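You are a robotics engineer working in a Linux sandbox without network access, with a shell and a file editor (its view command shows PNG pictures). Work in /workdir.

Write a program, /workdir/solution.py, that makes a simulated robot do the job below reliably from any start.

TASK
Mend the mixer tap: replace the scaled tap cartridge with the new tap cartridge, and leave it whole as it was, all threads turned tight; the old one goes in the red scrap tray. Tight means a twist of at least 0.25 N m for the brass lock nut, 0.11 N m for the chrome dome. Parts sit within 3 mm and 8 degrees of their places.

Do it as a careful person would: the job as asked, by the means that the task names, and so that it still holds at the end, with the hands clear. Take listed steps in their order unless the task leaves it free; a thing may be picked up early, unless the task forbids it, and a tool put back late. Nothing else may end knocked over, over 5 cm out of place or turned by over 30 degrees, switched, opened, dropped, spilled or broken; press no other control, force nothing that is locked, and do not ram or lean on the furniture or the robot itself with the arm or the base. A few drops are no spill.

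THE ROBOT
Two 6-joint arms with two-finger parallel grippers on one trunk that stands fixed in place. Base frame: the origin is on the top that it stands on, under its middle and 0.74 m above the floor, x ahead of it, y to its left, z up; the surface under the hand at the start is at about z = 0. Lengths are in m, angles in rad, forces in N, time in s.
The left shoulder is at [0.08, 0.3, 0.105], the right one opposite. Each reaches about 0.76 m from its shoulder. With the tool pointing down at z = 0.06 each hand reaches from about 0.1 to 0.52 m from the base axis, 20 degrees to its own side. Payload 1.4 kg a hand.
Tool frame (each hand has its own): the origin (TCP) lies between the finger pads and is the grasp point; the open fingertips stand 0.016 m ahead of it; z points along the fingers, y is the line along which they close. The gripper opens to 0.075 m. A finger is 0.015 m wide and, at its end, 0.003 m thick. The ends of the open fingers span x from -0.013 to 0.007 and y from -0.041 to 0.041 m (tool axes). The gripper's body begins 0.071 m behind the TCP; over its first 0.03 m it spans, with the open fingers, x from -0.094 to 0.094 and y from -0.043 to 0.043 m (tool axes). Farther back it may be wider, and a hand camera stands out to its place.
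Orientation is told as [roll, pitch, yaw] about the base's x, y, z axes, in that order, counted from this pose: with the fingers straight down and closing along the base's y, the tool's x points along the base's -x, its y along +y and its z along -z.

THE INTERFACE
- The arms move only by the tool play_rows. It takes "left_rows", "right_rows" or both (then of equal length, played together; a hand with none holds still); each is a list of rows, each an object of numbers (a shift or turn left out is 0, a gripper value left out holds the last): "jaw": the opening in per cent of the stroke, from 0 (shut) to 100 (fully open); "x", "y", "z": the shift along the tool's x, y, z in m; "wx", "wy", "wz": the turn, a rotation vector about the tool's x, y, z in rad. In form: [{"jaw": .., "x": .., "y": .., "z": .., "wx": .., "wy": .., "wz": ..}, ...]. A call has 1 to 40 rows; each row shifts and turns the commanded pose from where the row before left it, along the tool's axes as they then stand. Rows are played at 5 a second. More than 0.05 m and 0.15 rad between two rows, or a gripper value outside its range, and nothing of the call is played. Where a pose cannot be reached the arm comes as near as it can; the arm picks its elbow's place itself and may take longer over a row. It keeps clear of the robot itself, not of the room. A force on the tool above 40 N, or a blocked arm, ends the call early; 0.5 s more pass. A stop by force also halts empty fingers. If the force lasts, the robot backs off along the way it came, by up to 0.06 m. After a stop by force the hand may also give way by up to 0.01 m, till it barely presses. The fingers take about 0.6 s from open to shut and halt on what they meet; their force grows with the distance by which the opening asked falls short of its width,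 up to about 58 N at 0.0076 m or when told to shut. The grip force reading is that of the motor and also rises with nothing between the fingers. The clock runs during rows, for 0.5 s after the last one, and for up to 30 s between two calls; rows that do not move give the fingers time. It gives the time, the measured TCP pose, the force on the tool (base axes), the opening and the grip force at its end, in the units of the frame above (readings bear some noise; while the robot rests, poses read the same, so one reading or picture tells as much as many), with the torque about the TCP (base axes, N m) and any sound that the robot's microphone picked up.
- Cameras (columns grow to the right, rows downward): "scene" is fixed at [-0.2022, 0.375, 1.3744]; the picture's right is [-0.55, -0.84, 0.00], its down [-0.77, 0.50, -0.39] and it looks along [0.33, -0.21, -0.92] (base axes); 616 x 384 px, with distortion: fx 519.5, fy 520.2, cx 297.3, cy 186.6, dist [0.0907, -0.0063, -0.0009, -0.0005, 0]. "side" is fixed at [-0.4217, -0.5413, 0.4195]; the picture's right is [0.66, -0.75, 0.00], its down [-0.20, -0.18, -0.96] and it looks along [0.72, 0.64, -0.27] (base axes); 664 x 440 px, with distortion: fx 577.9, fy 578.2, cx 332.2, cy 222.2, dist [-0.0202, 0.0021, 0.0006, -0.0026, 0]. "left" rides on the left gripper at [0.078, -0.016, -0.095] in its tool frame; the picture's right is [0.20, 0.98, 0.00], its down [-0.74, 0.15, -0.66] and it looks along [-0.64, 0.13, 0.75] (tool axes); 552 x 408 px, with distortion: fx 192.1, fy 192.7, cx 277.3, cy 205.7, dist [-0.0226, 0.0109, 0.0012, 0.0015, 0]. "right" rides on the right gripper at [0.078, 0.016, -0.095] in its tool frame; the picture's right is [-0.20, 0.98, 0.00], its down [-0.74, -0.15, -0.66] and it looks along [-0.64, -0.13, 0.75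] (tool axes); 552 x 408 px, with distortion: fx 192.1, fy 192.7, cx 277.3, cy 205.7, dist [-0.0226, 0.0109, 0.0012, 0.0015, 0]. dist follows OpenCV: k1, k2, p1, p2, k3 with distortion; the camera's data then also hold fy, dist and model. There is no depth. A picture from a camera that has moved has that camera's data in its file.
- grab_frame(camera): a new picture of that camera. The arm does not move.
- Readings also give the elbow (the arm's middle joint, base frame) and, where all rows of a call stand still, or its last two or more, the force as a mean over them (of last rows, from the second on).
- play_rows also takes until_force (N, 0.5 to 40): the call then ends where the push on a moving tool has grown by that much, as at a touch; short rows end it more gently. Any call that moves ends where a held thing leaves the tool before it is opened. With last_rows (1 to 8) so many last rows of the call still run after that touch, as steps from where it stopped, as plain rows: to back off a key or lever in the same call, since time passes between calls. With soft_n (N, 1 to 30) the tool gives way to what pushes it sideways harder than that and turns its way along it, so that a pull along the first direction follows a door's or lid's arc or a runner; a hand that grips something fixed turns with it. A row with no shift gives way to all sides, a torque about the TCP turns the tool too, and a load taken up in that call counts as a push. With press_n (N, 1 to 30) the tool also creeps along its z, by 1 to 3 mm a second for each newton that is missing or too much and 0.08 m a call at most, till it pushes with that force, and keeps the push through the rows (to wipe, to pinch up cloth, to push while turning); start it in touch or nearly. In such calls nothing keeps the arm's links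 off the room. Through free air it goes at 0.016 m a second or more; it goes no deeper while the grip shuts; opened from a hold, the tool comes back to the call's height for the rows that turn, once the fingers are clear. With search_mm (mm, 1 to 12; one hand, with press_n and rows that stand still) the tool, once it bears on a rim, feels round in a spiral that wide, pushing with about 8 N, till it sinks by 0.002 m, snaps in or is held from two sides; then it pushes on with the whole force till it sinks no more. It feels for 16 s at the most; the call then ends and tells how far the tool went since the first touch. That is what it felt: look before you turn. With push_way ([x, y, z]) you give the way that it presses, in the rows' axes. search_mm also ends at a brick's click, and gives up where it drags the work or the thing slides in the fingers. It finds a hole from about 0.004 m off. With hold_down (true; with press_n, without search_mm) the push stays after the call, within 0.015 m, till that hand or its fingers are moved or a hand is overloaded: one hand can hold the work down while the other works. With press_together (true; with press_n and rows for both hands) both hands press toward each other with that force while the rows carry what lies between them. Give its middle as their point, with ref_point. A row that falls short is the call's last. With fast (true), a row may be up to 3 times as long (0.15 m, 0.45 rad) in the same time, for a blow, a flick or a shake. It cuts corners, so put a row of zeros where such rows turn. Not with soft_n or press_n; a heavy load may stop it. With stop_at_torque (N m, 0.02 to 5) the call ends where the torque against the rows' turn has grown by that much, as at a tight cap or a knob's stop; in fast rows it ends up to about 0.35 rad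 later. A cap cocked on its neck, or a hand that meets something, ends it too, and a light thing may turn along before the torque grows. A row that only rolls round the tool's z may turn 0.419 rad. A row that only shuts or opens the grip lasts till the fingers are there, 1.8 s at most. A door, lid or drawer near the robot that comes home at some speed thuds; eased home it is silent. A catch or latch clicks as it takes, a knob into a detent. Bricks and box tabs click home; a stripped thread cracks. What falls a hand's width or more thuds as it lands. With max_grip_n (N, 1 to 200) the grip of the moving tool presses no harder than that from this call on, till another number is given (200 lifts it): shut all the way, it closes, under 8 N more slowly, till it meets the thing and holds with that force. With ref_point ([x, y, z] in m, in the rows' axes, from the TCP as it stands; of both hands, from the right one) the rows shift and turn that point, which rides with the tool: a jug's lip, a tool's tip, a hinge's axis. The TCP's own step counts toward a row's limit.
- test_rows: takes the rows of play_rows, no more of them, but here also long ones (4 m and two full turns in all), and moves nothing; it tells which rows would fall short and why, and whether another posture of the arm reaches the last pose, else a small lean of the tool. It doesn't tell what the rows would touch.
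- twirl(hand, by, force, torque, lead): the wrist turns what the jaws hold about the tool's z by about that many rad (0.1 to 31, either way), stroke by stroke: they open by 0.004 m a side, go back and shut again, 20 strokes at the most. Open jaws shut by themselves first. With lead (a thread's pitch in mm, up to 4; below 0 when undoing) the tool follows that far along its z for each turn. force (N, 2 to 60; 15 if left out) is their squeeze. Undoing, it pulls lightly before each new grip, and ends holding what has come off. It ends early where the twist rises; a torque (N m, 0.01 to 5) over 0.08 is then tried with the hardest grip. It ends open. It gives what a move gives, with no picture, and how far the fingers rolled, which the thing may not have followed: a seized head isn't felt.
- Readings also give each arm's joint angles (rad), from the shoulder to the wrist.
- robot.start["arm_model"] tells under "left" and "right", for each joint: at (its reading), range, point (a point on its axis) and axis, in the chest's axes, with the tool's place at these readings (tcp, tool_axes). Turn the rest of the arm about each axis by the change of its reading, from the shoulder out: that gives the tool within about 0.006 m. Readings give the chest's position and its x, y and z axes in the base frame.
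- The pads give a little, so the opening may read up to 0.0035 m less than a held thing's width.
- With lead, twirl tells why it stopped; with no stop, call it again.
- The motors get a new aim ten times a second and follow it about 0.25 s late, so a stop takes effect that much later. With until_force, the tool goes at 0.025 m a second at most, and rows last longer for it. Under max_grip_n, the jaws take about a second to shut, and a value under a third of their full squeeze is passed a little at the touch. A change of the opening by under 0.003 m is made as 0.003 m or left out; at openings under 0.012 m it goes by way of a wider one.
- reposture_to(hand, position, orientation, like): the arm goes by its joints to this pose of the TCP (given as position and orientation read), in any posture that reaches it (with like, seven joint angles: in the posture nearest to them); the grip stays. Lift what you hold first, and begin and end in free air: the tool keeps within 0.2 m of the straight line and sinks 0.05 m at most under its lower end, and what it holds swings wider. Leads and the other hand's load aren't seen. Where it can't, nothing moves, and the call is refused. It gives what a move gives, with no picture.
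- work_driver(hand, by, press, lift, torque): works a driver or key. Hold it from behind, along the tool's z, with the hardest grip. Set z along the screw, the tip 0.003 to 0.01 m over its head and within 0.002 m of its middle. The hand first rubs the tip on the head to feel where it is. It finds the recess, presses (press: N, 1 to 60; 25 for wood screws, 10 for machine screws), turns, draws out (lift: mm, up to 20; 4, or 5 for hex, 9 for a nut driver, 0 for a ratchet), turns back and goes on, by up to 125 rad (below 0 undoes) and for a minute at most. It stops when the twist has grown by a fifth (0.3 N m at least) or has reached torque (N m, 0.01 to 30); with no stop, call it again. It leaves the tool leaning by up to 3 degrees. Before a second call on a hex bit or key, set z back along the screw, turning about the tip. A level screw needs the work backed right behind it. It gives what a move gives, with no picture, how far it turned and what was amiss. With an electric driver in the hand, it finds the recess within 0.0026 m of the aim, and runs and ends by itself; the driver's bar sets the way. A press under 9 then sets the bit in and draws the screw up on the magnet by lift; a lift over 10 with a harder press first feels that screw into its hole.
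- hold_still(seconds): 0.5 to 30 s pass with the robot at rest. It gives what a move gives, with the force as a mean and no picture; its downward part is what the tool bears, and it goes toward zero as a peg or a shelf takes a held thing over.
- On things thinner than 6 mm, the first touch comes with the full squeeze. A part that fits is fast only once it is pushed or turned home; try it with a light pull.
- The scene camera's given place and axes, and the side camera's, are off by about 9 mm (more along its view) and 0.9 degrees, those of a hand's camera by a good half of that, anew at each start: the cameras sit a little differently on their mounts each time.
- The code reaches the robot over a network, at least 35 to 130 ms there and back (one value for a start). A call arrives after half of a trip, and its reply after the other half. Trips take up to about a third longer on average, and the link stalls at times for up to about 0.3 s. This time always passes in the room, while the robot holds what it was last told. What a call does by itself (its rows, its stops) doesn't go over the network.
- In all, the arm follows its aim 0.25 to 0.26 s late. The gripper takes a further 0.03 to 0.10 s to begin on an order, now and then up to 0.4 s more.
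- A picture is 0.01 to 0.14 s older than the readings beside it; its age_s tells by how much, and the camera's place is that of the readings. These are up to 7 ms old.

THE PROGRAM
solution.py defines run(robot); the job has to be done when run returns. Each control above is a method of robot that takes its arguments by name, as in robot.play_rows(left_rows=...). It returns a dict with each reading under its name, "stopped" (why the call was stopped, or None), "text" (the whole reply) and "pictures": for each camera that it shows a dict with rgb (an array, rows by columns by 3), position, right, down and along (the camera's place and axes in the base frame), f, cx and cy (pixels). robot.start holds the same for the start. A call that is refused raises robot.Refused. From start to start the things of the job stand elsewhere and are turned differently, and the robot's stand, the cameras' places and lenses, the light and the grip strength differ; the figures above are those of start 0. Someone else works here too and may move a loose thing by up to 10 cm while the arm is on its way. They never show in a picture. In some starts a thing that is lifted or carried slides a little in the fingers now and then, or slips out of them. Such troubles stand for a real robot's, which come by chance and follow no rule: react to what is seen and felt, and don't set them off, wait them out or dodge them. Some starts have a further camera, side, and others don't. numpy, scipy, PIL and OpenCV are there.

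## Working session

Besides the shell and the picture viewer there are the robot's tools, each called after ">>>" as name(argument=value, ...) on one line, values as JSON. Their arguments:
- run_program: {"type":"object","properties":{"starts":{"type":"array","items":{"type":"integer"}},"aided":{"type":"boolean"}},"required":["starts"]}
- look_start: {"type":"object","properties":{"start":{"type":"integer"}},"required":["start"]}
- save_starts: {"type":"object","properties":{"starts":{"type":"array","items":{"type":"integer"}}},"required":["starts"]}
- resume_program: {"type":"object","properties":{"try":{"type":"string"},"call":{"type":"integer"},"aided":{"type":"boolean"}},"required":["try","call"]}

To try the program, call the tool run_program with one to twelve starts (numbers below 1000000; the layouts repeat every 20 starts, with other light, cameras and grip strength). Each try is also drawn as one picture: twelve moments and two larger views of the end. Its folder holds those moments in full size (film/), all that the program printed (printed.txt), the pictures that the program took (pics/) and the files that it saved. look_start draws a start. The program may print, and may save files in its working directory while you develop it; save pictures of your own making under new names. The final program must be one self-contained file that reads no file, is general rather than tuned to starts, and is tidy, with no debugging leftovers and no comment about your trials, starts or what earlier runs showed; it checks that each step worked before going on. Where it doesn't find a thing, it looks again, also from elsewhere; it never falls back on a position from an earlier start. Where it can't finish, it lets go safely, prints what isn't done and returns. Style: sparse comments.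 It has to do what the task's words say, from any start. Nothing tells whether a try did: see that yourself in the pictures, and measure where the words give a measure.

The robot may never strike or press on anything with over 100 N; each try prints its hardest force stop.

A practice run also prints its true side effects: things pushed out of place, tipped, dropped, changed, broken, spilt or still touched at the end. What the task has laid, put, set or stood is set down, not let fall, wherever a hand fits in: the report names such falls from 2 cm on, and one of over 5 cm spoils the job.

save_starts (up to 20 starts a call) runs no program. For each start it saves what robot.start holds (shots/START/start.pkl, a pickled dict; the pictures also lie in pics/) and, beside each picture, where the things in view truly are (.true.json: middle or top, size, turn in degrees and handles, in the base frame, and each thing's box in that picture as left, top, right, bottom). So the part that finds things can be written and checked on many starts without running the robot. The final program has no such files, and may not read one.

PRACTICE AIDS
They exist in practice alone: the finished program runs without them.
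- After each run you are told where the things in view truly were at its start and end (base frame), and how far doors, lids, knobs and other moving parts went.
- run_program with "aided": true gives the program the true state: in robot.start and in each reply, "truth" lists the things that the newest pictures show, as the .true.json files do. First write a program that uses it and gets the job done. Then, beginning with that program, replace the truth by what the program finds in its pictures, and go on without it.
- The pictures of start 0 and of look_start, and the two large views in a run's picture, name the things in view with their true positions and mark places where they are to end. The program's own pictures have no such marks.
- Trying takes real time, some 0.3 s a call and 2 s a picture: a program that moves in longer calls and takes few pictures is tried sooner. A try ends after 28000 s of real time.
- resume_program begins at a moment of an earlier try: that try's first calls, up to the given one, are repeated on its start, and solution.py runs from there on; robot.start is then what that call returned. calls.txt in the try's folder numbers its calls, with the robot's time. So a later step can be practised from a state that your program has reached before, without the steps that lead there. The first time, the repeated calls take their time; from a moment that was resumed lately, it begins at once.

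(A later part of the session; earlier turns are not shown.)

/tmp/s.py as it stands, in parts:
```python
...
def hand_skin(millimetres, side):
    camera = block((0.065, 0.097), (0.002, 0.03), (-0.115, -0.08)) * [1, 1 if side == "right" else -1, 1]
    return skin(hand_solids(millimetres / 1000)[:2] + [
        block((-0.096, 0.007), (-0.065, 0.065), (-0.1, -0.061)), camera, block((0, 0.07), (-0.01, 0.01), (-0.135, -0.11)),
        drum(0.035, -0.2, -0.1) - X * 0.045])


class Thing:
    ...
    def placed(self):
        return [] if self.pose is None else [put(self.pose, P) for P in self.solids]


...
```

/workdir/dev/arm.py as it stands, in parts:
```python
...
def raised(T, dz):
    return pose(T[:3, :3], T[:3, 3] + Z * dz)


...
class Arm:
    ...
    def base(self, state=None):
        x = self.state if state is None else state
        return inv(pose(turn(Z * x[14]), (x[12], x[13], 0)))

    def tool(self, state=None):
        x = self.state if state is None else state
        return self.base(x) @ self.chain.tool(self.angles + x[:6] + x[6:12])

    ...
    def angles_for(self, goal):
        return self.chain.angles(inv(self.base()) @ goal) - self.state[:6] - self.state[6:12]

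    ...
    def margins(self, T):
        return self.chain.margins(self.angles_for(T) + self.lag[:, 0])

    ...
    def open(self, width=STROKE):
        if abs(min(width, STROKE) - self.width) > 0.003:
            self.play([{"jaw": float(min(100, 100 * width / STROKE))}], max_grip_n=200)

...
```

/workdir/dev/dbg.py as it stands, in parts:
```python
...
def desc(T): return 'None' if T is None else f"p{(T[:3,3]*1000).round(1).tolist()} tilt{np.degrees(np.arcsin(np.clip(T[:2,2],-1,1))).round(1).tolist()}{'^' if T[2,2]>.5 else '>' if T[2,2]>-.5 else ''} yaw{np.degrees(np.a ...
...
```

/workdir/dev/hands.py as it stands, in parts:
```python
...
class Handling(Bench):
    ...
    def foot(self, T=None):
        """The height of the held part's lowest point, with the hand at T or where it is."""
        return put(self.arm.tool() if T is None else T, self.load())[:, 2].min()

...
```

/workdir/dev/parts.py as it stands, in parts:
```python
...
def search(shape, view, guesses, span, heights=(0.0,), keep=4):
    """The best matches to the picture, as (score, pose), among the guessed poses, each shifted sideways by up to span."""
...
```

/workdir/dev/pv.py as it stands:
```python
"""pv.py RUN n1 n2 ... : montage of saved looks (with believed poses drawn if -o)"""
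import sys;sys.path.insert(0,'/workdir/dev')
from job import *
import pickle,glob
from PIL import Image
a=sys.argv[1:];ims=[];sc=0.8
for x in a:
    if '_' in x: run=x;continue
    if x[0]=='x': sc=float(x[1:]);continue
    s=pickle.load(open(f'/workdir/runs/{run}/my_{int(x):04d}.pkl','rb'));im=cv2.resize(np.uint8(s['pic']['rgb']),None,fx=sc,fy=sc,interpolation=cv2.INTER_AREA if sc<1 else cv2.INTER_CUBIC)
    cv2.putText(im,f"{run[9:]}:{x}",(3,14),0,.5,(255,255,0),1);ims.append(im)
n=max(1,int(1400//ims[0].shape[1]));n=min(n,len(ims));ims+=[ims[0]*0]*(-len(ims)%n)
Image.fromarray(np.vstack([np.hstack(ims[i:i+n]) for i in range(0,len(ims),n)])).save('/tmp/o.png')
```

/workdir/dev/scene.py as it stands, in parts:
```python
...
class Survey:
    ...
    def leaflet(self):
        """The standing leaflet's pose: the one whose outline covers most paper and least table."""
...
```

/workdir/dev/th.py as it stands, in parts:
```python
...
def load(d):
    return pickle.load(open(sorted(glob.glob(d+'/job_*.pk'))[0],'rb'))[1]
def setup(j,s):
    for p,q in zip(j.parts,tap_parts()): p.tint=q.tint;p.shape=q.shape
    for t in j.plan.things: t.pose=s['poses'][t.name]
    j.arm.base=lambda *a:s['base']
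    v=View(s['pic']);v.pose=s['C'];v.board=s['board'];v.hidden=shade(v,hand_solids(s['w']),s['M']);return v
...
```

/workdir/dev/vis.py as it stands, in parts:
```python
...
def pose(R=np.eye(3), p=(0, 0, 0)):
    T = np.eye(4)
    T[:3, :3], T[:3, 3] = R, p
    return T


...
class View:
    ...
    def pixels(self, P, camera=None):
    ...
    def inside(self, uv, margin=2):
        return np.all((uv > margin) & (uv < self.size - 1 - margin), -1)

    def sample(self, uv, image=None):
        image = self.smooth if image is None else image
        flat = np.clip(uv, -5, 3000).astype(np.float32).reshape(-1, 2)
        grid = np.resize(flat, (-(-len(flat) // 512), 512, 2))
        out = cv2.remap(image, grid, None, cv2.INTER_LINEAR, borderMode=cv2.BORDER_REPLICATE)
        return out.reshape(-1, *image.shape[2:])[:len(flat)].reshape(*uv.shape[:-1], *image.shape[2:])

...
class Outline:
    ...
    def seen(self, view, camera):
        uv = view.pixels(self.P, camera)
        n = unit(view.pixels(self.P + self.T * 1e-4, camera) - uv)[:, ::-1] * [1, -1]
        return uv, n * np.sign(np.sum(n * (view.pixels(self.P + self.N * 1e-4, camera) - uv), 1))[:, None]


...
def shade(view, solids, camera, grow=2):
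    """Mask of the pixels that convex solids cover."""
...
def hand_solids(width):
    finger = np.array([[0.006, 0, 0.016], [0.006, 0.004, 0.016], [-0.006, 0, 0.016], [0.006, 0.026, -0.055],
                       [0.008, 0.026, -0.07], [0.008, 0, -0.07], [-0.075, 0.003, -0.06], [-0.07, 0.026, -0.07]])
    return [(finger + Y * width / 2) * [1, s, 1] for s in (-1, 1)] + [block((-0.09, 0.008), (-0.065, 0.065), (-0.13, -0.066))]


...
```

```bash
cd /workdir/dev; cat > why.py <<'E'
from th import *
def why(j,T,width=STROKE,load=np.zeros((0,3)),close=()):
    s=j.plan;arm=j.arm;q=arm.angles_for(T)
    hand=hand_skin(5*round(min(width,STROKE)*200),arm.side);rear,hand=put(T,hand[hand[:,2]<-.04]),np.vstack([hand,load])
    joints=arm.chain.joints(q);links=np.vstack([np.linspace(a,b,9) for a,b in zip(joints,joints[1:])]);read=put(arm.chain.tool(q),hand)
    g={'joint%d'%arm.margins(T).argmin():arm.margins(T).min()-JOINT_MARGIN,'foot':s.foot.gap(read)}
    for t in s.robot: g[t.name]=min(t.gap(read),t.gap(links)-.045)
    hand,links=put(T,hand),put(arm.base(),links)
    for t in s.things:
        if t.pose is not None: g[t.name]=t.gap(rear)-.002 if t in close else t.gap(hand);g[t.name+'/links']=t.gap(links)-.045
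    return {k:round(float(v)*1000) for k,v in g.items() if v<.01}
E
python - <<'E'
from why import *
s,j=pickle.load(open('/workdir/runs/037_start206/job_0000_attempt.pk','rb'))
print(why(j,j.arm.tool()),why(j,raised(j.arm.tool(),.04)));print([(t.name,dbg.desc(j.to_scene@t.pose)) for t in j.plan.things if t.pose is not None])
E
cd ..; for s in 200 201 202 203 204 205 207 208 209 210 211; do echo "--- $s $(grep '== END' runs/037_start$s/log.txt)"; dev/lg 037_start$s 'SETBACK|CRASH|REFUSED|stopped in|-> hunt|pick .* False|crack' 120 | awk '{k=$0; sub(/^[0-9]+ /,"",k); sub(/ p\[.*true/," true",k); if (c[k]++<1) print}' | head -18; done
```

```text
{'lever/links': -3, 'dome/links': 8} {'joint3': -93, 'lever/links': -3, 'dome/links': 8}
[('lever', 'p[132.9, -221.9, 103.0] tilt[0.0, 0.0]^ yaw-5.9'), ('dome', 'p[132.9, -221.9, 68.0] tilt[0.0, 0.0]^ yaw-5.9'), ('lock nut', 'p[132.9, -221.9, 72.0] tilt[0.0, 0.0]^ yaw-5.9'), ('scaled cartridge', 'p[132.9, -221.9, 56.0] tilt[0.0, 0.0]^ yaw-5.9'), ('new cartridge', 'p[134.7, -52.1, 0.0] tilt[0.0, 0.0]^ yaw0.0'), ('table', 'p[132.9, -221.9, 0.0] tilt[0.0, 0.0]^ yaw-5.9'), ('board', 'p[132.9, -221.9, 0.0] tilt[0.0, 0.0]^ yaw-5.9'), ('tap', 'p[132.9, -221.9, 0.0] tilt[0.0, 0.0]^ yaw-5.9'), ('tray', 'p[242.3, -5.2, 0.0] tilt[0.0, 0.0]^ yaw86.6'), ('leaflet', 'p[-172.0, -293.0, 0.0] tilt[0.0, 0.0]^ yaw-6.4')]
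--- 200 503 == END t1121.2 cpu423
146 !!SETBACK the scaled slipped out of the fingers
165 -> hunt scaled p[-56.9 106.3 14.5] tilt[49.9 40.1]> yaw130.1 true[-31.3 124.3 -4] tilt90 yaw39
168 !!SETBACK the hand has no room at the scaled
335 -> hunt scaled p[-58.1 105.8 17] tilt[51.3 38.6]> yaw-91.4 unseen
459 !!REFUSED reposture_to it found no way there; nothing moved
--- 201 701 == END t1524.8 cpu577
149 !!SETBACK the lock nut slipped out of the fingers
378 -> hunt lock nut p[-3.2 -89.5 14.3] tilt[-3.4 66.8]> yaw-176.2 unseen
396 !!SETBACK the scaled slipped out of the fingers
415 -> hunt scaled p[1 99.5 18] tilt[-18.8 70.5]> yaw-36.5 true[-8.5 128.2 -9] tilt90 yaw108
428 -> pick scaled False
458 !!TEXT stopped in row 6: the held thing left the tool
--- 202 248 == END t696.7 cpu357
118 !!SETBACK the lock nut slipped out of the fingers
131 -> hunt lock nut p[4 143.1 26.6] tilt[-0.2 4.6] yaw-172.8 unseen
146 !!SETBACK the scaled slipped out of the fingers
--- 203 1077 == END t2178.2 cpu583
28 !!SETBACK the lever slipped out of the fingers
41 -> hunt lever p[130.1 -55.1 0] tilt[0 0]^ yaw-1 true[130 -53.1 0] tilt0 yaw-2
75 !!SETBACK the dome slipped out of the fingers
360 -> hunt dome p[28.6 -92.5 20.4] tilt[-3.1 71.4]> yaw-177 true[520.6 48 -740] tilt180 yaw-126
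412 !!SETBACK the lock nut slipped out of the fingers
425 -> hunt lock nut p[206.8 55.2 23.6] tilt[0 -0] yaw-171.4 true[206.4 56.4 0] tilt180 yaw-45
489 !!SETBACK the new slipped out of the fingers
502 -> hunt new p[-124.3 107.3 0] tilt[0 0]^ yaw41.1 true[-124.4 105.4 0] tilt0 yaw-46
570 -> pick lock nut False
582 -> hunt lock nut p[193.5 59.6 26.6] tilt[0 -0] yaw-165.7 unseen
623 -> hunt lock nut p[156.4 63.4 24.6] tilt[-90 0]> yaw-90 true[144 63.2 -4] tilt90 yaw-179
714 -> hunt lock nut p[151 64.4 0] tilt[0 0]^ yaw7.2 true[149.3 64.1 0] tilt0 yaw165
868 -> pick dome False
--- 204 1165 == END t2236.6 cpu1375
68 !!SETBACK the dome slipped out of the fingers
118 -> hunt dome p[55.9 -255.1 0] tilt[0 0]^ yaw10 true[54.5 -256 0] tilt0 yaw-154
185 !!SETBACK the scaled slipped out of the fingers
213 -> hunt scaled p[9.6 177.9 14.5] tilt[-40.1 49.9]> yaw-139.9 true[-10.5 201.2 -7] tilt90 yaw-49
216 !!SETBACK the hand has no room at the scaled
298 !!TEXT the right forearm leant on something up to 12 N stops so far: 1 stopped in row 5: the arm was blocked
395 !!REFUSED reposture_to it found no way there; nothing moved
752 -> hunt scaled p[9.6 177.9 17] tilt[-40.1 49.9]> yaw-0 unseen
912 !!TEXT the right forearm leant on something up to 46 N hardest press of base trunk or arm so far: 45 N stops so far:
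915 !!TEXT hardest press of base trunk or arm so far: 45 N stops so far: 3 the hardest at 40 N stopped in row 22: the fo
918 !!TEXT hardest press of base trunk or arm so far: 45 N stops so far: 4 the hardest at 51 N stopped in row 11: the fo
921 !!TEXT the right forearm leant on something up to 19 N hardest press of base trunk or arm so far: 45 N stops so far:
924 !!TEXT the right forearm leant on something up to 25 N hardest press of base trunk or arm so far: 45 N stops so far:
927 !!TEXT the right forearm leant on something up to 11 N hardest press of base trunk or arm so far: 45 N stops so far:
930 !!TEXT the right forearm leant on something up to 20 N hardest press of base trunk or arm so far: 45 N stops so far:
933 !!TEXT the right forearm leant on something up to 24 N hardest press of base trunk or arm so far: 45 N stops so far:
973 -> hunt scaled p[9.6 177.2 19.7] tilt[-38.9 50.9]> yaw-19.8 unseen
1091 !!TEXT the right forearm leant on something up to 23 N hardest press of base trunk or arm so far: 45 N stops so far
--- 205 570 == END t1265.8 cpu534
165 !!SETBACK the new slipped out of the fingers
178 -> hunt new p[-41 123.2 0] tilt[0 0]^ yaw21.7 true[-41.5 121.7 0] tilt0 yaw23
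340 !!SETBACK the dome slipped out of the fingers
537 !!TEXT the right forearm leant on something up to 15 N stops so far: 1 stopped in row 34: the arm was blocked
543 !!TEXT the right forearm leant on something up to 23 N stops so far: 2 stopped in row 4: the arm was blocked
546 !!TEXT the right forearm leant on something up to 20 N stops so far: 3 stopped in row 4: the arm was blocked
549 !!TEXT the right forearm leant on something up to 23 N stops so far: 4 stopped in row 4: the arm was blocked
552 !!TEXT the right forearm leant on something up to 16 N stops so far: 5 stopped in row 4: the arm was blocked
561 !!TEXT the right forearm leant on something up to 28 N stops so far: 6 stopped in row 22: the arm was blocked
564 !!TEXT the right forearm leant on something up to 27 N stops so far: 7 stopped in row 7: the arm was blocked (forear
567 !!TEXT the right forearm leant on something up to 18 N stops so far: 8 stopped in row 6: the arm was blocked
--- 207 855 == END t2243.4 cpu953
148 !!SETBACK the lock nut slipped out of the fingers
161 -> hunt lock nut p[30.8 -135.7 22.6] tilt[-79.7 10.3]> yaw-100.3 true[19.9 -131.6 -4] tilt90 yaw170
174 !!TEXT stopped in row 6: the held thing left the tool
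175 !!SETBACK the scaled slipped out of the fingers
195 -> hunt scaled p[-68.5 122.2 18.8] tilt[37.1 52.6]> yaw-90 true[-50.7 147.5 -9] tilt90 yaw54
198 !!SETBACK the hand has no room at the scaled
484 -> hunt scaled p[-68.3 122.6 18.8] tilt[37.1 52.6]> yaw-90 unseen
653 !!TEXT the right forearm leant on something up to 12 N stops so far: 1 stopped in row 3: the arm was blocked
680 !!TEXT the right forearm leant on something up to 11 N stops so far: 2 stopped in row 17: the arm was blocked
683 !!TEXT the right forearm leant on something up to 20 N stops so far: 3 stopped in row 5: the arm was blocked (forear
686 !!TEXT the right forearm leant on something up to 26 N stops so far: 4 stopped in row 4: the arm was blocked
693 -> hunt scaled p[-69.3 122.7 16.4] tilt[37.3 52.6]> yaw-90 unseen
846 !!TEXT the right forearm leant on something up to 19 N stops so far: 5 stopped in row 37: the arm was blocked
849 !!TEXT the right forearm leant on something up to 23 N stops so far: 6 stopped in row 5: the arm was blocked
--- 208 3363 == END t7240.1 cpu3618
57 !!SETBACK the dome slipped out of the fingers
73 -> hunt dome p[61.5 150.7 1] tilt[0 0]^ yaw2.9 true[63.2 149.1 0] tilt0 yaw176
126 !!SETBACK the lock nut slipped out of the fingers
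139 -> hunt lock nut p[3.8 -134.2 0] tilt[0 0]^ yaw4.3 true[2.4 -132.7 0] tilt0 yaw-56
177 -> hunt new p[-137.5 -42.9 -1] tilt[0 0]^ yaw-0.6 true[-136.6 -41.5 0] tilt0 yaw5
466 !!SETBACK the lever slipped out of the fingers
500 -> hunt lever p[3.9 112.1 24] tilt[0 4.6] yaw-167.4 true[32.5 118.6 0] tilt180 yaw-167
503 !!SETBACK the hand has no room at the lever
890 !!TEXT stops so far: 1 the hardest at 46 N stopped in row 14: the force on the tool passed its limit at 46 N (the re
893 !!TEXT stops so far: 2 the hardest at 46 N stopped in row 10: the force on the tool passed its limit at 44 N (the re
896 !!TEXT stops so far: 3 the hardest at 46 N stopped in row 12: the force on the tool passed its limit at 44 N (the re
899 !!TEXT the right forearm leant on something up to 12 N stops so far: 4 the hardest at 46 N stopped in row 12: the ar
902 !!TEXT the right forearm leant on something up to 13 N stops so far: 5 the hardest at 46 N stopped in row 5: the arm
905 !!TEXT the right forearm leant on something up to 12 N stops so far: 6 the hardest at 46 N stopped in row 4: the arm
908 !!TEXT the right forearm leant on something up to 15 N stops so far: 7 the hardest at 46 N stopped in row 4: the arm
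911 !!TEXT the right forearm leant on something up to 16 N stops so far: 8 the hardest at 46 N stopped in row 6: the arm
914 !!TEXT the right forearm leant on something up to 12 N stops so far: 9 the hardest at 46 N stopped in row 3: the arm
917 !!TEXT the right forearm leant on something up to 42 N hardest press of base trunk or arm so far: 38 N stops so far:
--- 209 817 == END t1495.9 cpu455
240 -> pick lock nut False
252 -> hunt lock nut p[119.6 -72 -2] tilt[0 0]^ yaw8.6 true[118.6 -70.9 0] tilt0 yaw9
453 !!SETBACK the lever slipped out of the fingers
503 -> hunt lever p[-44 145.9 24] tilt[0 -2.3] yaw-179 true[-16.7 144.8 0] tilt180 yaw-178
580 -> hunt lever p[-69.2 159.5 22.7] tilt[72.5 17.5]> yaw17.5 true[-66.1 189.1 -11] tilt90 yaw18
621 -> hunt lever p[-152.9 184.8 24] tilt[-0 0] yaw45 true[-174.8 164.4 0] tilt180 yaw45
632 -> pick lever False
677 -> hunt lever p[-17 109.9 -1] tilt[0 0]^ yaw117.5 true[-17.5 109.2 0] tilt0 yaw118
781 -> hunt lever p[-1.4 1.4 105] tilt[2.3 -2.3]^ yaw2.8 true[-0.8 -0.3 104] tilt0 yaw2
--- 210 764 == END t1095.3 cpu165
23 !!SETBACK the lever slipped out of the fingers
36 -> hunt lever p[-103.3 -108.3 0] tilt[0 -2.3]^ yaw-63.3 true[-102.6 -108.6 0] tilt0 yaw-62
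195 !!SETBACK the new slipped out of the fingers
214 -> hunt new p[-11.4 88.2 17.2] tilt[-1.4 87.3]> yaw-62.3 true[-11.7 119.5 -9] tilt90 yaw92
253 -> hunt new p[-108.4 97.5 16.9] tilt[3.9 84]> yaw-1.4 true[-106.9 128.4 -9] tilt90 yaw86
283 -> hunt new p[-51.9 117 18.8] tilt[-49.9 40.1]> yaw-28.8 true[-77.6 135.5 -9] tilt90 yaw143
324 -> hunt new p[24.7 136.6 17.1] tilt[-60.3 -29.6]> yaw90 true[-2.6 118.8 -9] tilt90 yaw-148
334 -> pick new False
--- 211 994 == END t1766.1 cpu476
63 !!SETBACK the dome slipped out of the fingers
76 -> hunt dome p[104.5 64.2 0] tilt[0 0]^ yaw-4.3 true[105.1 64.2 0] tilt0 yaw-18
122 !!TEXT stopped in row 6: the held thing left the tool
123 !!SETBACK the lock nut slipped out of the fingers
133 -> hunt lock nut p[0.3 -0.3 81.4] tilt[-1.4 -14.2]^ yaw-8.7 true[-1 -2 72] tilt14 yaw123
161 -> hunt lock nut p[0.6 0.3 78.2] tilt[-7.4 -6.2]^ yaw10.4 true[-1 0 77] tilt6 yaw122
196 -> hunt lock nut p[130.2 -49 -1] tilt[0 0]^ yaw12.9 true[129.2 -48.3 0] tilt0 yaw12
209 !!TEXT stopped in row 1: the held thing left the tool
210 !!SETBACK the scaled slipped out of the fingers
358 -> hunt scaled p[4 -2.3 66.1] tilt[-2.3 4.2]^ yaw9.8 unseen
403 -> hunt new p[-30.3 111.6 0] tilt[0 0]^ yaw-13.1 true[-30.5 112 0] tilt0 yaw-18
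614 -> hunt dome p[74.6 111.1 33] tilt[0 -0] yaw-172.8 true[75 111.7 0] tilt180 yaw96
644 -> pick dome False
704 -> hunt dome p[73.4 113.3 32] tilt[0 -0] yaw-180 true[74 113.7 0] tilt180 yaw97
740 -> hunt dome p[-17.2 134.2 34] tilt[-0 -0] yaw175.7 true[-16.6 135.3 0] tilt180 yaw108
770 -> hunt dome p[136.6 -72.8 27] tilt[-30 60]> yaw-150 true[128 -57.2 -11] tilt90 yaw-60
868 -> hunt dome p[-47.4 117 2] tilt[0 0]^ yaw1.4 true[-47 116.8 0] tilt0 yaw-177
```

```bash
cd /workdir/dev; python - <<'E'
from why import *
for n in (204,205,207,208):
    d=f'/workdir/runs/037_start{n}';j=load(d);L=open(d+'/log.txt').read().split('\n');seen=[]
    print(n,'leaflet',dbg.desc(j.to_scene@j.leaflet.pose))
    for a,b in zip(L,L[1:]):
        if '!!TEXT' in a and ('leant' in a or 'passed its' in a) and 'p[' in b:
            p=put(j.to_scene,np.array(eval(re.search(r'p(\[.*?\])',b)[1]))/1000)
            if all(np.linalg.norm(p-q)>.08 for q in seen):
                seen.append(p);print('  ',a.split()[0],b.split()[1],p.round(2),re.search(r'tilt.*?yaw\S+',b)[0],re.search(r'\(the re.*|\(forea.*|$',a)[0][:110])
E
cd ..; python dev/pv.py 037_start200 x0.9 168; cp /tmp/o.png /tmp/a.png;  python dev/pv.py 037_start204 x0.9 216; cp /tmp/o.png /tmp/b.png; python dev/pv.py 037_start207 x0.9 198; cp /tmp/o.png /tmp/c.png; python dev/pv.py 037_start208 x0.9 503; python -c "
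import cv2,numpy as np
I=[cv2.imread(f'/tmp/{x}.png') for x in 'abco'];I=[i[:367,:496] for i in I];cv2.imwrite('/tmp/o.png',np.vstack([np.hstack(I[:2]),np.hstack(I[2:])]))"
```

```text
204 leaflet p[-162.0, -357.0, 0.0] tilt[0.0, 0.0]^ yaw1.0
   295 face/travel [-0.18 -0.04  0.12] tilt[-1.5, 0.8] yaw-164.4 
205 leaflet p[-145.0, -417.0, 0.0] tilt[0.0, 0.0]^ yaw9.6
   540 face/travel [-0.23 -0.03  0.13] tilt[-2.1, 0.8] yaw-136.7 
207 leaflet p[-238.0, -297.0, 0.0] tilt[0.0, 0.0]^ yaw-26.8
   650 face/travel [-0.31 -0.1   0.1 ] tilt[0.4, -0.0] yaw-120.1 
   684 face/travel [-0.37 -0.22  0.15] tilt[-4.8, 1.3] yaw73.9 
208 leaflet p[-144.0, -355.0, 0.0] tilt[0.0, 0.0]^ yaw4.5
   927 face/travel [-0.15 -0.07  0.21] tilt[-7.9, 3.4] yaw-177.5 
   962 face/travel [-0.14 -0.07  0.11] tilt[1.5, -2.1] yaw148.4 
   1386 face/travel [-0.16 -0.    0.34] tilt[-7.0, 38.1] yaw-153.2 
   1670 face/travel [ 0.01 -0.21  0.1 ] tilt[0.2, -0.0] yaw166.5 
   2643 face/travel [-0.12 -0.7   0.13] tilt[-0.2, -10.5] yaw-139.0 
   2646 face/travel [-0.04 -0.55  0.09] tilt[-0.7, 2.9] yaw-120.9 
   3190 face/travel [-0.19 -0.03  0.27] tilt[-10.6, 12.6] yaw-112.2 
   3208 face/travel [-0.16  0.01  0.18] tilt[-4.3, 4.5] yaw-159.2 
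   3346 face/travel [-0.02 -0.36  0.1 ] tilt[0.1, -0.3] yaw-105.3 
```

View /tmp/o.png

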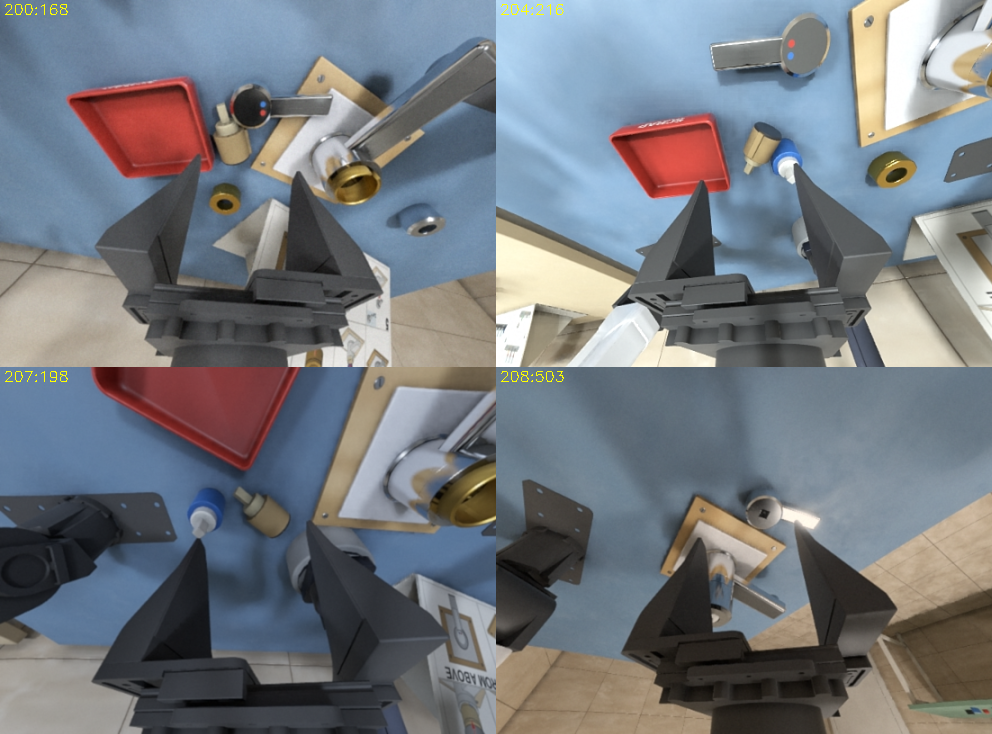

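```bash
cd /workdir; dev/lg 037_start208 . 260 | awk '$1>=886 && $1<=894'; cd dev; python - <<'E'
from why import *
j=load('/workdir/runs/037_start208');s=pickle.load(open(sorted(f for f in glob.glob('/workdir/runs/037_start208/my_08*.pkl'))[-1],'rb'));print(dbg.desc(s['read']))
E
cd ..; dev/lg 037_start210 '==|-> (hunt|approach|pick|check_hold|sink)|!!' 190 | awk '$1>=214 && $1<=420' | cut -c1-190 | grep -v '== '
```

```text
886 face/travel t1978 p[-204.4 253.7 113.3] tilt[0.4 0.7] yaw150.1 off [5.2 2.2 -8.3] F [-0.5 0.9 1.2] Mz -0.01 w 0.0749 g 0.1
887 matches/lookouts LOOK 0 p[-202.9 256.5 116.3] tilt[0.5 1.5] yaw149.9 shift [1.5 2.8 3]
887 -> suspects lever (0.48 [-398 174 21])
887 !travel False p[-395.7 198.4 105] tilt[0 0] yaw-135 4
890 !!TEXT stops so far: 1 the hardest at 46 N stopped in row 14: the force on the tool passed its limit at 46 N (the readings are from after the stop)
891 !!TEXT stops so far: 1 the hardest at 46 N
891 face/travel t2010.6 p[-477.6 115 431.8] tilt[-44.1 24.7] yaw-110.9 off [0 0 0] F [3.7 -0.1 2.7] Mz 0.34 w 0.0749 g 0
893 !!TEXT stops so far: 2 the hardest at 46 N stopped in row 10: the force on the tool passed its limit at 44 N (the readings are from after the stop)
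894 !!TEXT stops so far: 2 the hardest at 46 N
894 face/travel t2014 p[-464.4 120.2 455.7] tilt[-37.8 37.5] yaw-96.7 off [0 0 0] F [1.8 2 1.1] Mz 0.3 w 0.0749 g 0
p[35.2, 77.5, 120.6] tilt[1.4, 4.8] yaw154.3
214 -> hunt new p[-11.4 88.2 17.2] tilt[-1.4 87.3]> yaw-62.3 true[-11.7 119.5 -9] tilt90 yaw92
220 -> approach new 0.0365 [270 25] 0.0442
235 -> pick new True
236 -> check_hold new False 0.49 hold p[14 -0 20.3] tilt[-60.5 0]> yaw-99.3 at p[-11.9 93.9 22.7] tilt[0.2 82.5]> yaw-142.3 true[-10.8 119.7 6] tilt87 yaw89
239 !!TEXT DROP the held thing left the tool
240 !!SETBACK the new slipped out of the fingers
244 !!MOVED new tap [0.136 -0.014 0.034] [0.23 -0.036 0.016] -9 -12 90
253 -> hunt new p[-108.4 97.5 16.9] tilt[3.9 84]> yaw-1.4 true[-106.9 128.4 -9] tilt90 yaw86
259 -> approach new 0.0365 [270 19] 0.0446
265 -> pick new True
266 -> check_hold new False 0.48 hold p[18.4 0 9.9] tilt[-76 -0]> yaw-88.6 at p[-107.7 97.6 33.5] tilt[4.9 84.1]> yaw-14.2 true[-105.8 127.5 7] tilt88 yaw88
269 !!TEXT DROP the held thing left the tool
270 !!SETBACK the new slipped out of the fingers
274 !!MOVED new tap [0.229 -0.035 0.034] [0.2 -0.039 0.016] -10 45 90
283 -> hunt new p[-51.9 117 18.8] tilt[-49.9 40.1]> yaw-28.8 true[-77.6 135.5 -9] tilt90 yaw143
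289 -> approach new 0.0365 [270 13] 0.0426
301 -> pick new True
302 -> check_hold new False 0.49 hold p[19.5 -0 10] tilt[-82.1 0]> yaw-123.3 at p[-54.4 118.4 34.8] tilt[-49.6 40]> yaw3.5 true[-78.7 136.4 7] tilt90 yaw142
305 !!MOVED new tap [0.201 -0.04 0.033] [0.131 -0.007 0.036] 44 120 85
305 -> check_hold new False 0.53 hold p[19.6 -0 9.8] tilt[-81.7 0]> yaw-122.2 at p[20.5 130.2 33.1] tilt[-59.9 -30.1]> yaw21.8 true[-4.8 113.4 8] tilt85 yaw-142
308 -> sink new -0.0024
324 -> hunt new p[24.7 136.6 17.1] tilt[-60.3 -29.6]> yaw90 true[-2.6 118.8 -9] tilt90 yaw-148
327 -> approach new 0.0365 [90 -44] 0.0461
334 -> pick new False
347 -> hunt new p[25.5 136.9 18.7] tilt[-59.3 -30.4]> yaw175.7 true[-2.6 118.8 -9] tilt90 yaw-148
350 -> approach new 0.0365 [270 38] 0.0424
375 -> pick new False
391 -> hunt new p[24.2 137.6 17.7] tilt[-59 -30.8]> yaw178.6 true[-2.6 118.8 -9] tilt90 yaw-148
394 -> approach new 0.0365 [90 -32] 0.0453
398 -> pick new False
```

```bash
cd /workdir; f() { dev/lg 037_start$1 . 165 | awk -v a=$2 -v b=$3 '$1>=a && $1<=b' | grep -v '== \|withdraw' | sed 's/ Mz [-0-9.]*//; s/settle\/settle t[0-9.]*/s/' | awk '{if ($2=="s") {last=$0} else {if (last) print last; last=""; print}}'; echo; }; f 210 327 334; f 210 350 375 | tail -5; f 210 394 398; f 203 562 570; f 211 634 644; f 209 232 240; f 209 622 632
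```

```text
327 approach/travel t537.7 p[-2.8 123.3 65] tilt[36.5 20.2] yaw29.4 off [2 -1.1 -0.4] F [-0.5 0 1.4] w 0.062 g 0.1
327 -> approach new 0.0365 [90 -44] 0.0461
328 fetch/pick LOOK 72 p[-4.3 124.2 66.1] tilt[36.2 20.2] yaw29.3 shift [-1.5 0.9 1.1]
328 -> sight new True 0.57 p[24.4 139 18.1] tilt[-56.4 -33.6]> yaw94 true[-2.6 118.8 -9] tilt90 yaw-148
329 s p[-0.8 123 66.1] tilt[35.5 22.8] yaw33.7 off [0.7 -0.2 -0.5] F [2.2 -1.3 0.2] w 0.062 g 0.1
330 fetch/pick LOOK 72 p[0.8 122.8 65.3] tilt[35.7 22.6] yaw33.4 shift [1.5 -0.2 -0.8]
330 -> sight new True 0.59 p[25 137.6 18.2] tilt[-59 -30.9]> yaw91.3 true[-2.6 118.8 -9] tilt90 yaw-148
332 s p[-0.5 122.8 19.9] tilt[36.7 21.1] yaw30.9 off [0.4 -0.2 -0.2] F [0.5 -0.3 1.1] w 0.062 g 0.1
333 fetch/pick LOOK 59 p[-0.4 123.4 20] tilt[36.3 21.8] yaw31.2 shift [0.1 0.6 0.1]
333 -> sight new False 0.58 p[25 137.6 18.2] tilt[-59 -30.9]> yaw91.3 true[-2.6 118.8 -9] tilt90 yaw-148
334 -> pick new False

369 fetch/pick LOOK 55 p[1.6 127.1 28.5] tilt[31.3 18.7] yaw-148.5 shift [-0.8 0.1 0.3]
369 -> sight new True 0.6 p[23.9 137.2 16.1] tilt[-60.1 -29.6]> yaw175 true[-2.6 118.8 -9] tilt90 yaw-148
374 s p[2.3 126.1 28.3] tilt[32.5 18.1] yaw-149.1 off [0.5 -0.9 -7.2] F [4.8 -3.5 22.7] w 0.0616 g 0.1
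375 -> pick new False

394 approach/travel t624.3 p[-0.5 122.2 64.6] tilt[26.7 15.7] yaw31.4 off [0.1 0.6 0.4] F [-0.9 0.4 0.4] w 0.062 g 0.1
394 -> approach new 0.0365 [90 -32] 0.0453
395 fetch/pick LOOK 77 p[-1.4 122.8 66.9] tilt[26.3 15.8] yaw31.1 shift [-0.9 0.5 2.3]
395 -> sight new True 0.54 p[26 137.6 18.6] tilt[-60.2 -29.6]> yaw177.4 true[-2.6 118.8 -9] tilt90 yaw-148
396 s p[1.1 123.2 20.8] tilt[26.7 15.3] yaw29.8 off [0.1 0.2 -0.1] F [0.3 0.3 1.5] w 0.062 g 0.1
397 fetch/pick LOOK 85 p[0.2 122.4 20.2] tilt[26.3 15.5] yaw30.3 shift [-0.8 -0.7 -0.6]
397 -> sight new False 0.56 p[26 137.6 18.6] tilt[-60.2 -29.6]> yaw177.4 true[-2.6 118.8 -9] tilt90 yaw-148
398 -> pick new False

565 s p[218.5 42.6 24.1] tilt[-32.5 26.4] yaw140.5 off [0.4 -0.2 -1.4] F [2.1 0 -0.5] w 0.0752 g 0.1
566 fetch/pick LOOK 48 p[216.8 41.8 24.2] tilt[-32.8 26.3] yaw140.7 shift [-1.7 -0.9 0]
566 -> sight lock nut True 0.63 p[215.4 35.9 32.4] tilt[0 -0] yaw-175 true[206.4 56.4 0] tilt180 yaw-45
567 s p[219.8 31.5 26.2] tilt[-32.3 26.5] yaw140.1 off [0.4 0.3 -0.2] F [2.5 0.7 0] w 0.0752 g 0
568 take/grip t1228.5 p[220.5 29.2 26.2] tilt[-32.3 26.4] yaw140 off [-0.3 2.6 -0.2] F [0.3 0.9 1] w 0 g 23.7
569 take/open t1229.9 p[220.4 29.2 26.2] tilt[-32.3 26.4] yaw140.1 off [-0.2 2.6 -0.2] F [1.1 0.4 -0.4] w 0.0744 g 0
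570 -> pick lock nut False

637 s p[68.2 114.5 20.9] tilt[44.2 6] yaw7.8 off [-1.4 -2.7 -1.9] F [-0.7 -1.7 3.2] w 0.0748 g 0
638 fetch/pick LOOK 0 p[68.3 114.8 21.1] tilt[44.2 6] yaw7.8 shift [0.1 0.3 0.2]
638 -> sight dome True 0.67 p[73.7 113.3 35.1] tilt[0 -0] yaw-173.8 true[75 111.7 0] tilt180 yaw96
643 s p[69.5 115.2 21] tilt[44.3 4.7] yaw5.9 off [-2.1 -2.6 -1.7] F [0.6 0.3 1.2] w 0.075 g 0.8
644 -> pick dome False

233 s p[111 -80.9 21.5] tilt[-7.6 -3.8] yaw14.8 off [7.1 9.4 -3.4] F [-1.6 7.7 5.8] w 0.0743 g 0.1
234 fetch/pick LOOK 57 p[110.8 -81.2 21.3] tilt[-7.5 -3.8] yaw14.9 shift [-0.3 -0.2 -0.2]
234 -> sight lock nut True 0.83 p[120 -71.2 -1.4] tilt[0 0]^ yaw105.5 true[118.6 -70.9 0] tilt0 yaw9
239 s p[111.6 -81.3 20.9] tilt[-7.5 -3.9] yaw15.8 off [6.2 9.5 -2.8] F [-3 7.5 6.6] w 0.0741 g 0
240 -> pick lock nut False

622 approach/open t1083.4 p[-183.9 180.7 104.6] tilt[-0.6 1.1] yaw45 off [1.3 -0.4 0.4] F [-0.6 1.9 -1] w 0.0676 g 0.1
624 approach/travel t1090 p[-146.8 188.3 55.2] tilt[-38 -18.3] yaw-153.1 off [-1 -0.9 -1.2] F [-0.4 1.4 0.8] w 0.0676 g 0
624 -> approach lever 0.042 [-18 -44] 0.0368
625 fetch/pick LOOK 73 p[-145.8 189.8 54.9] tilt[-38.4 -18] yaw-153.3 shift [1 1.5 -0.3]
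625 -> sight lever True 0.63 p[-150.9 189.5 28.2] tilt[-0 0] yaw45.8 true[-174.8 164.4 0] tilt180 yaw45
630 s p[-145.6 191.7 18.2] tilt[-38.1 -19] yaw-152.3 off [-0.3 0.4 0.1] F [1.5 -1.9 -0.8] w 0.0676 g 0.2
631 fetch/pick LOOK 68 p[-147.1 190.9 17.2] tilt[-38.1 -19.2] yaw-152.2 shift [-1.5 -0.8 -1]
631 -> sight lever False 0.57 p[-150.9 189.5 28.2] tilt[-0 0] yaw45.8 true[-174.8 164.4 0] tilt180 yaw45
632 -> pick lever False
```

```bash
cd /workdir/dev; grep -n "def hand_solids" -A14 vis.py; grep -n "def tap_solids" -A6 *.py | head; python - <<'E'
from why import *
ims=[]
for n,c in ((209,234),(210,369),(211,638),(203,566)):
    d=f'/workdir/runs/037_start{n}';j=load(d);s=pickle.load(open(d+f'/my_{c:04d}.pkl','rb'));v=setup(j,s)
    print(n,why(j,s['T'],s['w']))
for n,c in ((200,168),(209,228),(207,198),(203,566)):
    d=f'/workdir/runs/037_start{n}';j=load(d);f=sorted(glob.glob(d+'/my_*.pkl'),key=lambda f:abs(int(f[-8:-4])-c))[0];s=pickle.load(open(f,'rb'));v=setup(j,s)
    im=np.uint8(v.rgb).copy()
    for P in j.tap.placed()+j.nut.placed():
        cv2.polylines(im,[cv2.convexHull(np.int32(v.pixels(P)))],True,(255,0,255),1)
    ims.append(im)
cv2.imwrite('/tmp/o.png',np.vstack([np.hstack(ims[:2]),np.hstack(ims[2:])])[...,::-1])
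E
```

```text
181:def hand_solids(width):
182-    finger = np.array([[0.006, 0, 0.016], [0.006, 0.004, 0.016], [-0.006, 0, 0.016], [0.006, 0.026, -0.055],
183-                       [0.008, 0.026, -0.07], [0.008, 0, -0.07], [-0.075, 0.003, -0.06], [-0.07, 0.026, -0.07]])
184-    return [(finger + Y * width / 2) * [1, s, 1] for s in (-1, 1)] + [block((-0.09, 0.008), (-0.065, 0.065), (-0.13, -0.066))]
185-
186-
187-def fit_mount(view, nominal, width):
188-    """The hand camera's true place in the tool frame, from the fingers' outline, and the share of it that agrees."""
189-    outline = finger_outline(width)
190-    shifts, n = block(grid(0.015, 0.0015), grid(0.015, 0.0015), grid(0.028, 0.002)), outline.seen(view, nominal)[1]
191-    uv, light = view.pixels(outline.P - (shifts @ nominal[:3, :3].T)[:, None], nominal), np.log(view.smooth.sum(2) + 20)
192-    contrast = np.clip(view.sample(uv + 3 * n, light) - view.sample(uv - 3 * n, light), -0.3, 0.3).mean(1)
193-
194-    def refined(x):
195-        for reach in (6, 4, 3, 2):
vis.py:231:def tap_solids(top=0.13):
vis.py-232-    solids = [drum(0.029, 0.01, min(top, 0.102)), block((0, 0.105), (-0.017, 0.017), (0.02, 0.05))]
vis.py-233-    return solids + [drum(0.022, 0.1, top), block((0, 0.08), (-0.012, 0.012), (0.115, top))] * (top > 0.12)
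vis.py-234-
vis.py-235-
vis.py-236-def board_shift(view, camera, hand, solids, span):
vis.py-237-    """Coarse search by colour: the camera pose, in the tap's frame, that lays the board on its picture."""
209 {'foot': 0, 'lock nut': 6, 'table': 5, 'tap': 8}
210 {'board': 6}
211 {'dome': 4, 'table': 5, 'board': 5, 'tray': 9}
203 {'table': 9}
```

View /tmp/o.png

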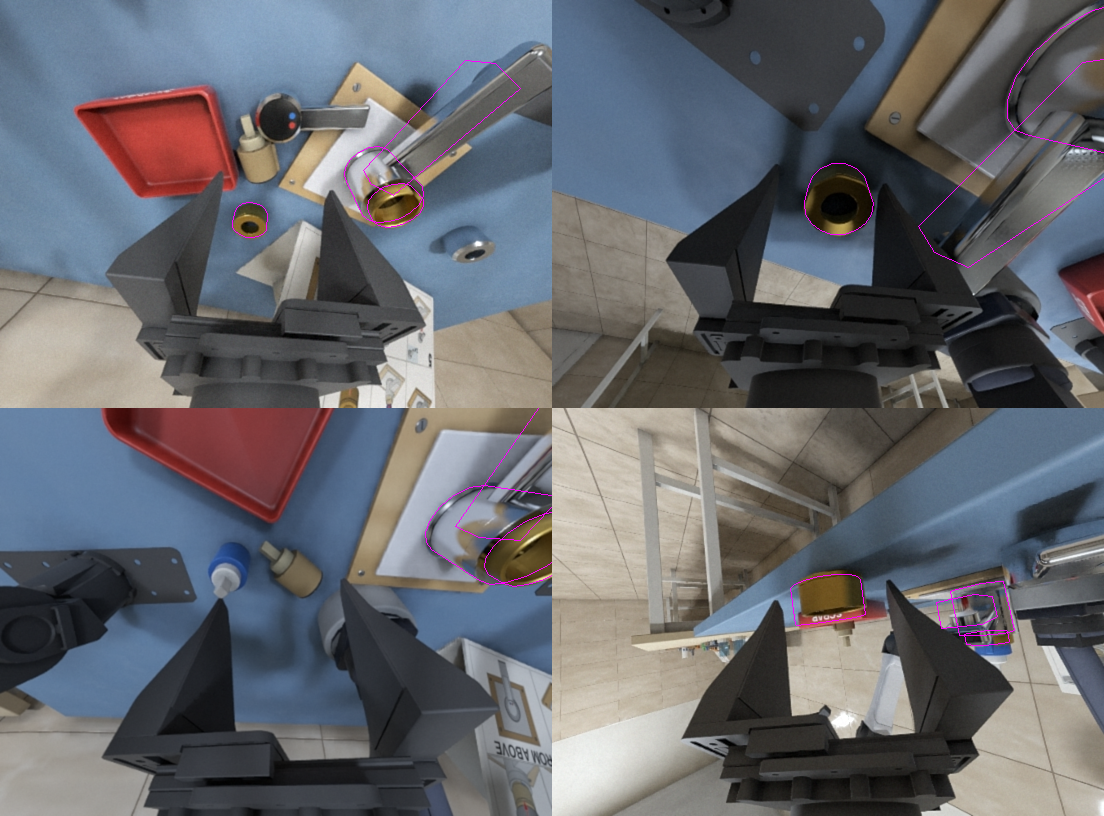

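```bash
cd /workdir/dev; python - <<'E'
from why import *
c=[];top=[]
for d in sorted(glob.glob('/workdir/runs/037_start2*')):
    if d[-3:] in('208','206'): continue
    for f in glob.glob(d+'/my_*.pkl'):
        s=pickle.load(open(f,'rb'));C=s['C'][:3,3]
        if s['board']<50: continue
        v=View(s['pic']) if (abs(C[1])>.1 and C[2]<.14) or (abs(C[1])<.03 and C[0]>.06) else None
        if v is None: continue
        v.pose=s['C']
        if v.inside(v.pixels(np.array([[.14,0,.09],[0,0,.05]])),10).all() and v.pixels(np.array([.12,0,.07]))[1]<200: (c if abs(C[1])>.1 else top).append((np.linalg.norm(C-[.07,0,.07]),f,v))
print(len(c),len(top));ims=[]
for _,f,v in sorted(c,key=lambda x:x[0])[:12:4]:
    y=np.sign(v.pose[1,3])*.013;print(f,v.pose[:3,3].round(2))
    xs,zs=np.meshgrid(np.arange(-.04,.16,.0004),np.arange(.13,-.01,-.0004));P=np.stack([xs,xs*0+y,zs],-1)
    uv=np.float32(v.pixels(P));im=cv2.remap(np.uint8(v.rgb),uv[...,0],uv[...,1],cv2.INTER_CUBIC)
    im[25::50,::3]=255;im[::3,::50]=255;ims.append(im)
_,f,v=top[0];xs,ys=np.meshgrid(np.arange(-.04,.16,.0004),np.arange(.07,-.07,-.0004)[:len(ims[0])]);P=np.stack([xs,ys,xs*0+.075],-1)
uv=np.float32(v.pixels(P));im=cv2.remap(np.uint8(v.rgb),uv[...,0],uv[...,1],cv2.INTER_CUBIC);im[25::50,::3]=255;im[::3,::50]=255;ims.append(im)
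ims+=[ims[0]*0]*4
cv2.imwrite('/tmp/o.png',np.vstack([np.hstack(ims[:2]),np.hstack(ims[2:4])])[...,::-1])
E
```

```text
0 10Traceback (most recent call last):
  File "<stdin>", line 18, in <module>
IndexError: list index out of range
```

View /tmp/o.png

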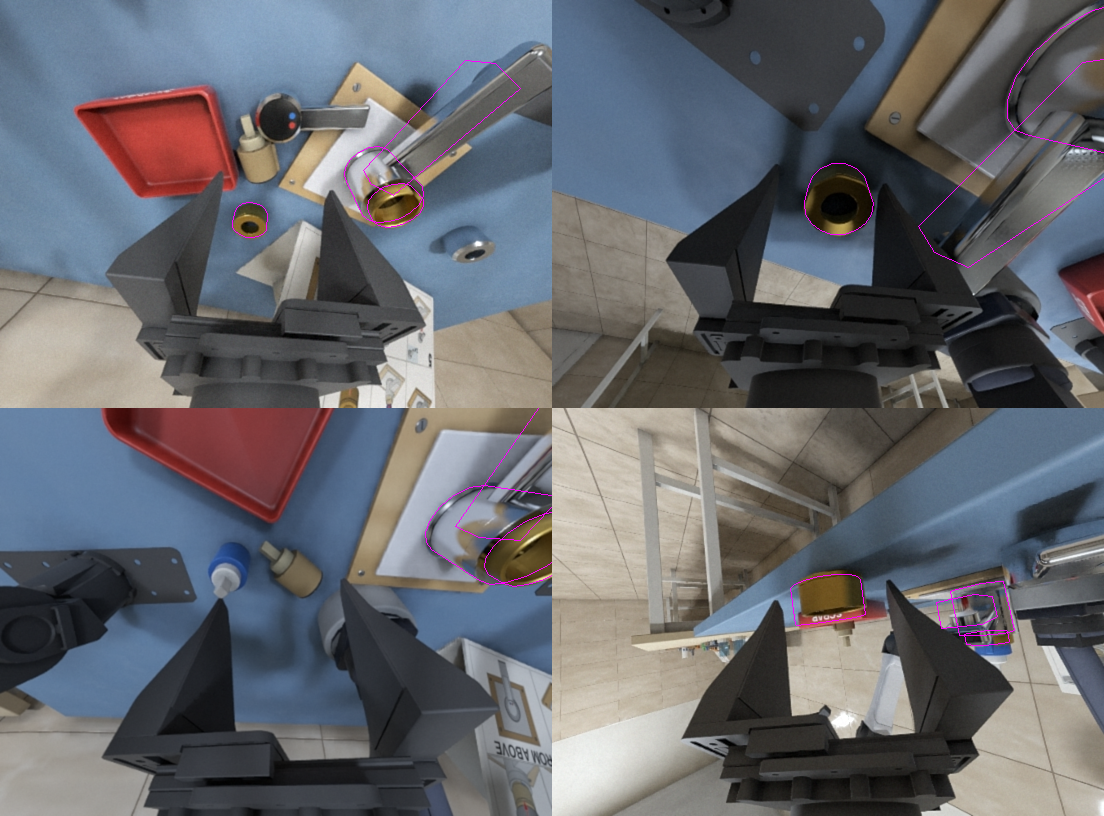

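```bash
cd /workdir/dev; python - <<'E'
from why import *
c=[];top=[];K=np.array([[.125,0,.07],[.1,0,.05],[.04,0,.05]])
for d in sorted(glob.glob('/workdir/runs/03[467]_start*')):
    if d[-3:] in('208','206'): continue
    for f in glob.glob(d+'/my_*.pkl'):
        s=pickle.load(open(f,'rb'));C=s['C'][:3,3]
        if s['board']<40 or s['held']: continue
        side=abs(C[1])>.07 and abs(C[2]-.06)<1.0*abs(C[1])
        if not(side or (abs(C[1])<.02 and C[0]>.06)): continue
        v=View(s['pic']);v.pose=s['C'];uv=v.pixels(K)
        if v.inside(uv,3).all() and v.sample(uv,shade(v,hand_solids(s['w']),s['M'])).max()<.5: (c if side else top).append((np.linalg.norm(C-[.07,0,.07]),f,v))
print(len(c),len(top));ims=[]
for _,f,v in sorted(c,key=lambda x:x[0])[::max(1,len(c)//5)][:3]:
    y=np.sign(v.pose[1,3])*.013;print(f,v.pose[:3,3].round(2))
    xs,zs=np.meshgrid(np.arange(-.04,.16,.0004),np.arange(.13,-.01,-.0004));P=np.stack([xs,xs*0+y,zs],-1)
    uv=np.float32(v.pixels(P));im=cv2.remap(np.uint8(v.rgb),uv[...,0],uv[...,1],cv2.INTER_CUBIC)
    im[25::50,::3]=255;im[::3,::50]=255;ims.append(im)
_,f,v=top[0];print(v.pose[:3,3]);xs,ys=np.meshgrid(np.arange(-.04,.16,.0004),np.arange(.07,-.08,-.0004)[:len(ims[0])]);P=np.stack([xs,ys,xs*0+.06],-1)
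uv=np.float32(v.pixels(P));im=cv2.remap(np.uint8(v.rgb),uv[...,0],uv[...,1],cv2.INTER_CUBIC);im[25::50,::3]=255;im[::3,::50]=255;ims.append(im)
ims+=[ims[0]*0]*4
cv2.imwrite('/tmp/o2.png',np.vstack([np.hstack(ims[:2]),np.hstack(ims[2:4])])[...,::-1])
E
```

```text
86 15
/workdir/runs/037_start211/my_0707.pkl [-0.04  0.1   0.13]
/workdir/runs/036_start89/my_0145.pkl [0.12 0.16 0.21]
/workdir/runs/036_start152/my_0189.pkl [0.18 0.16 0.2 ]
[ 0.06443246 -0.00993961  0.15708651]
```

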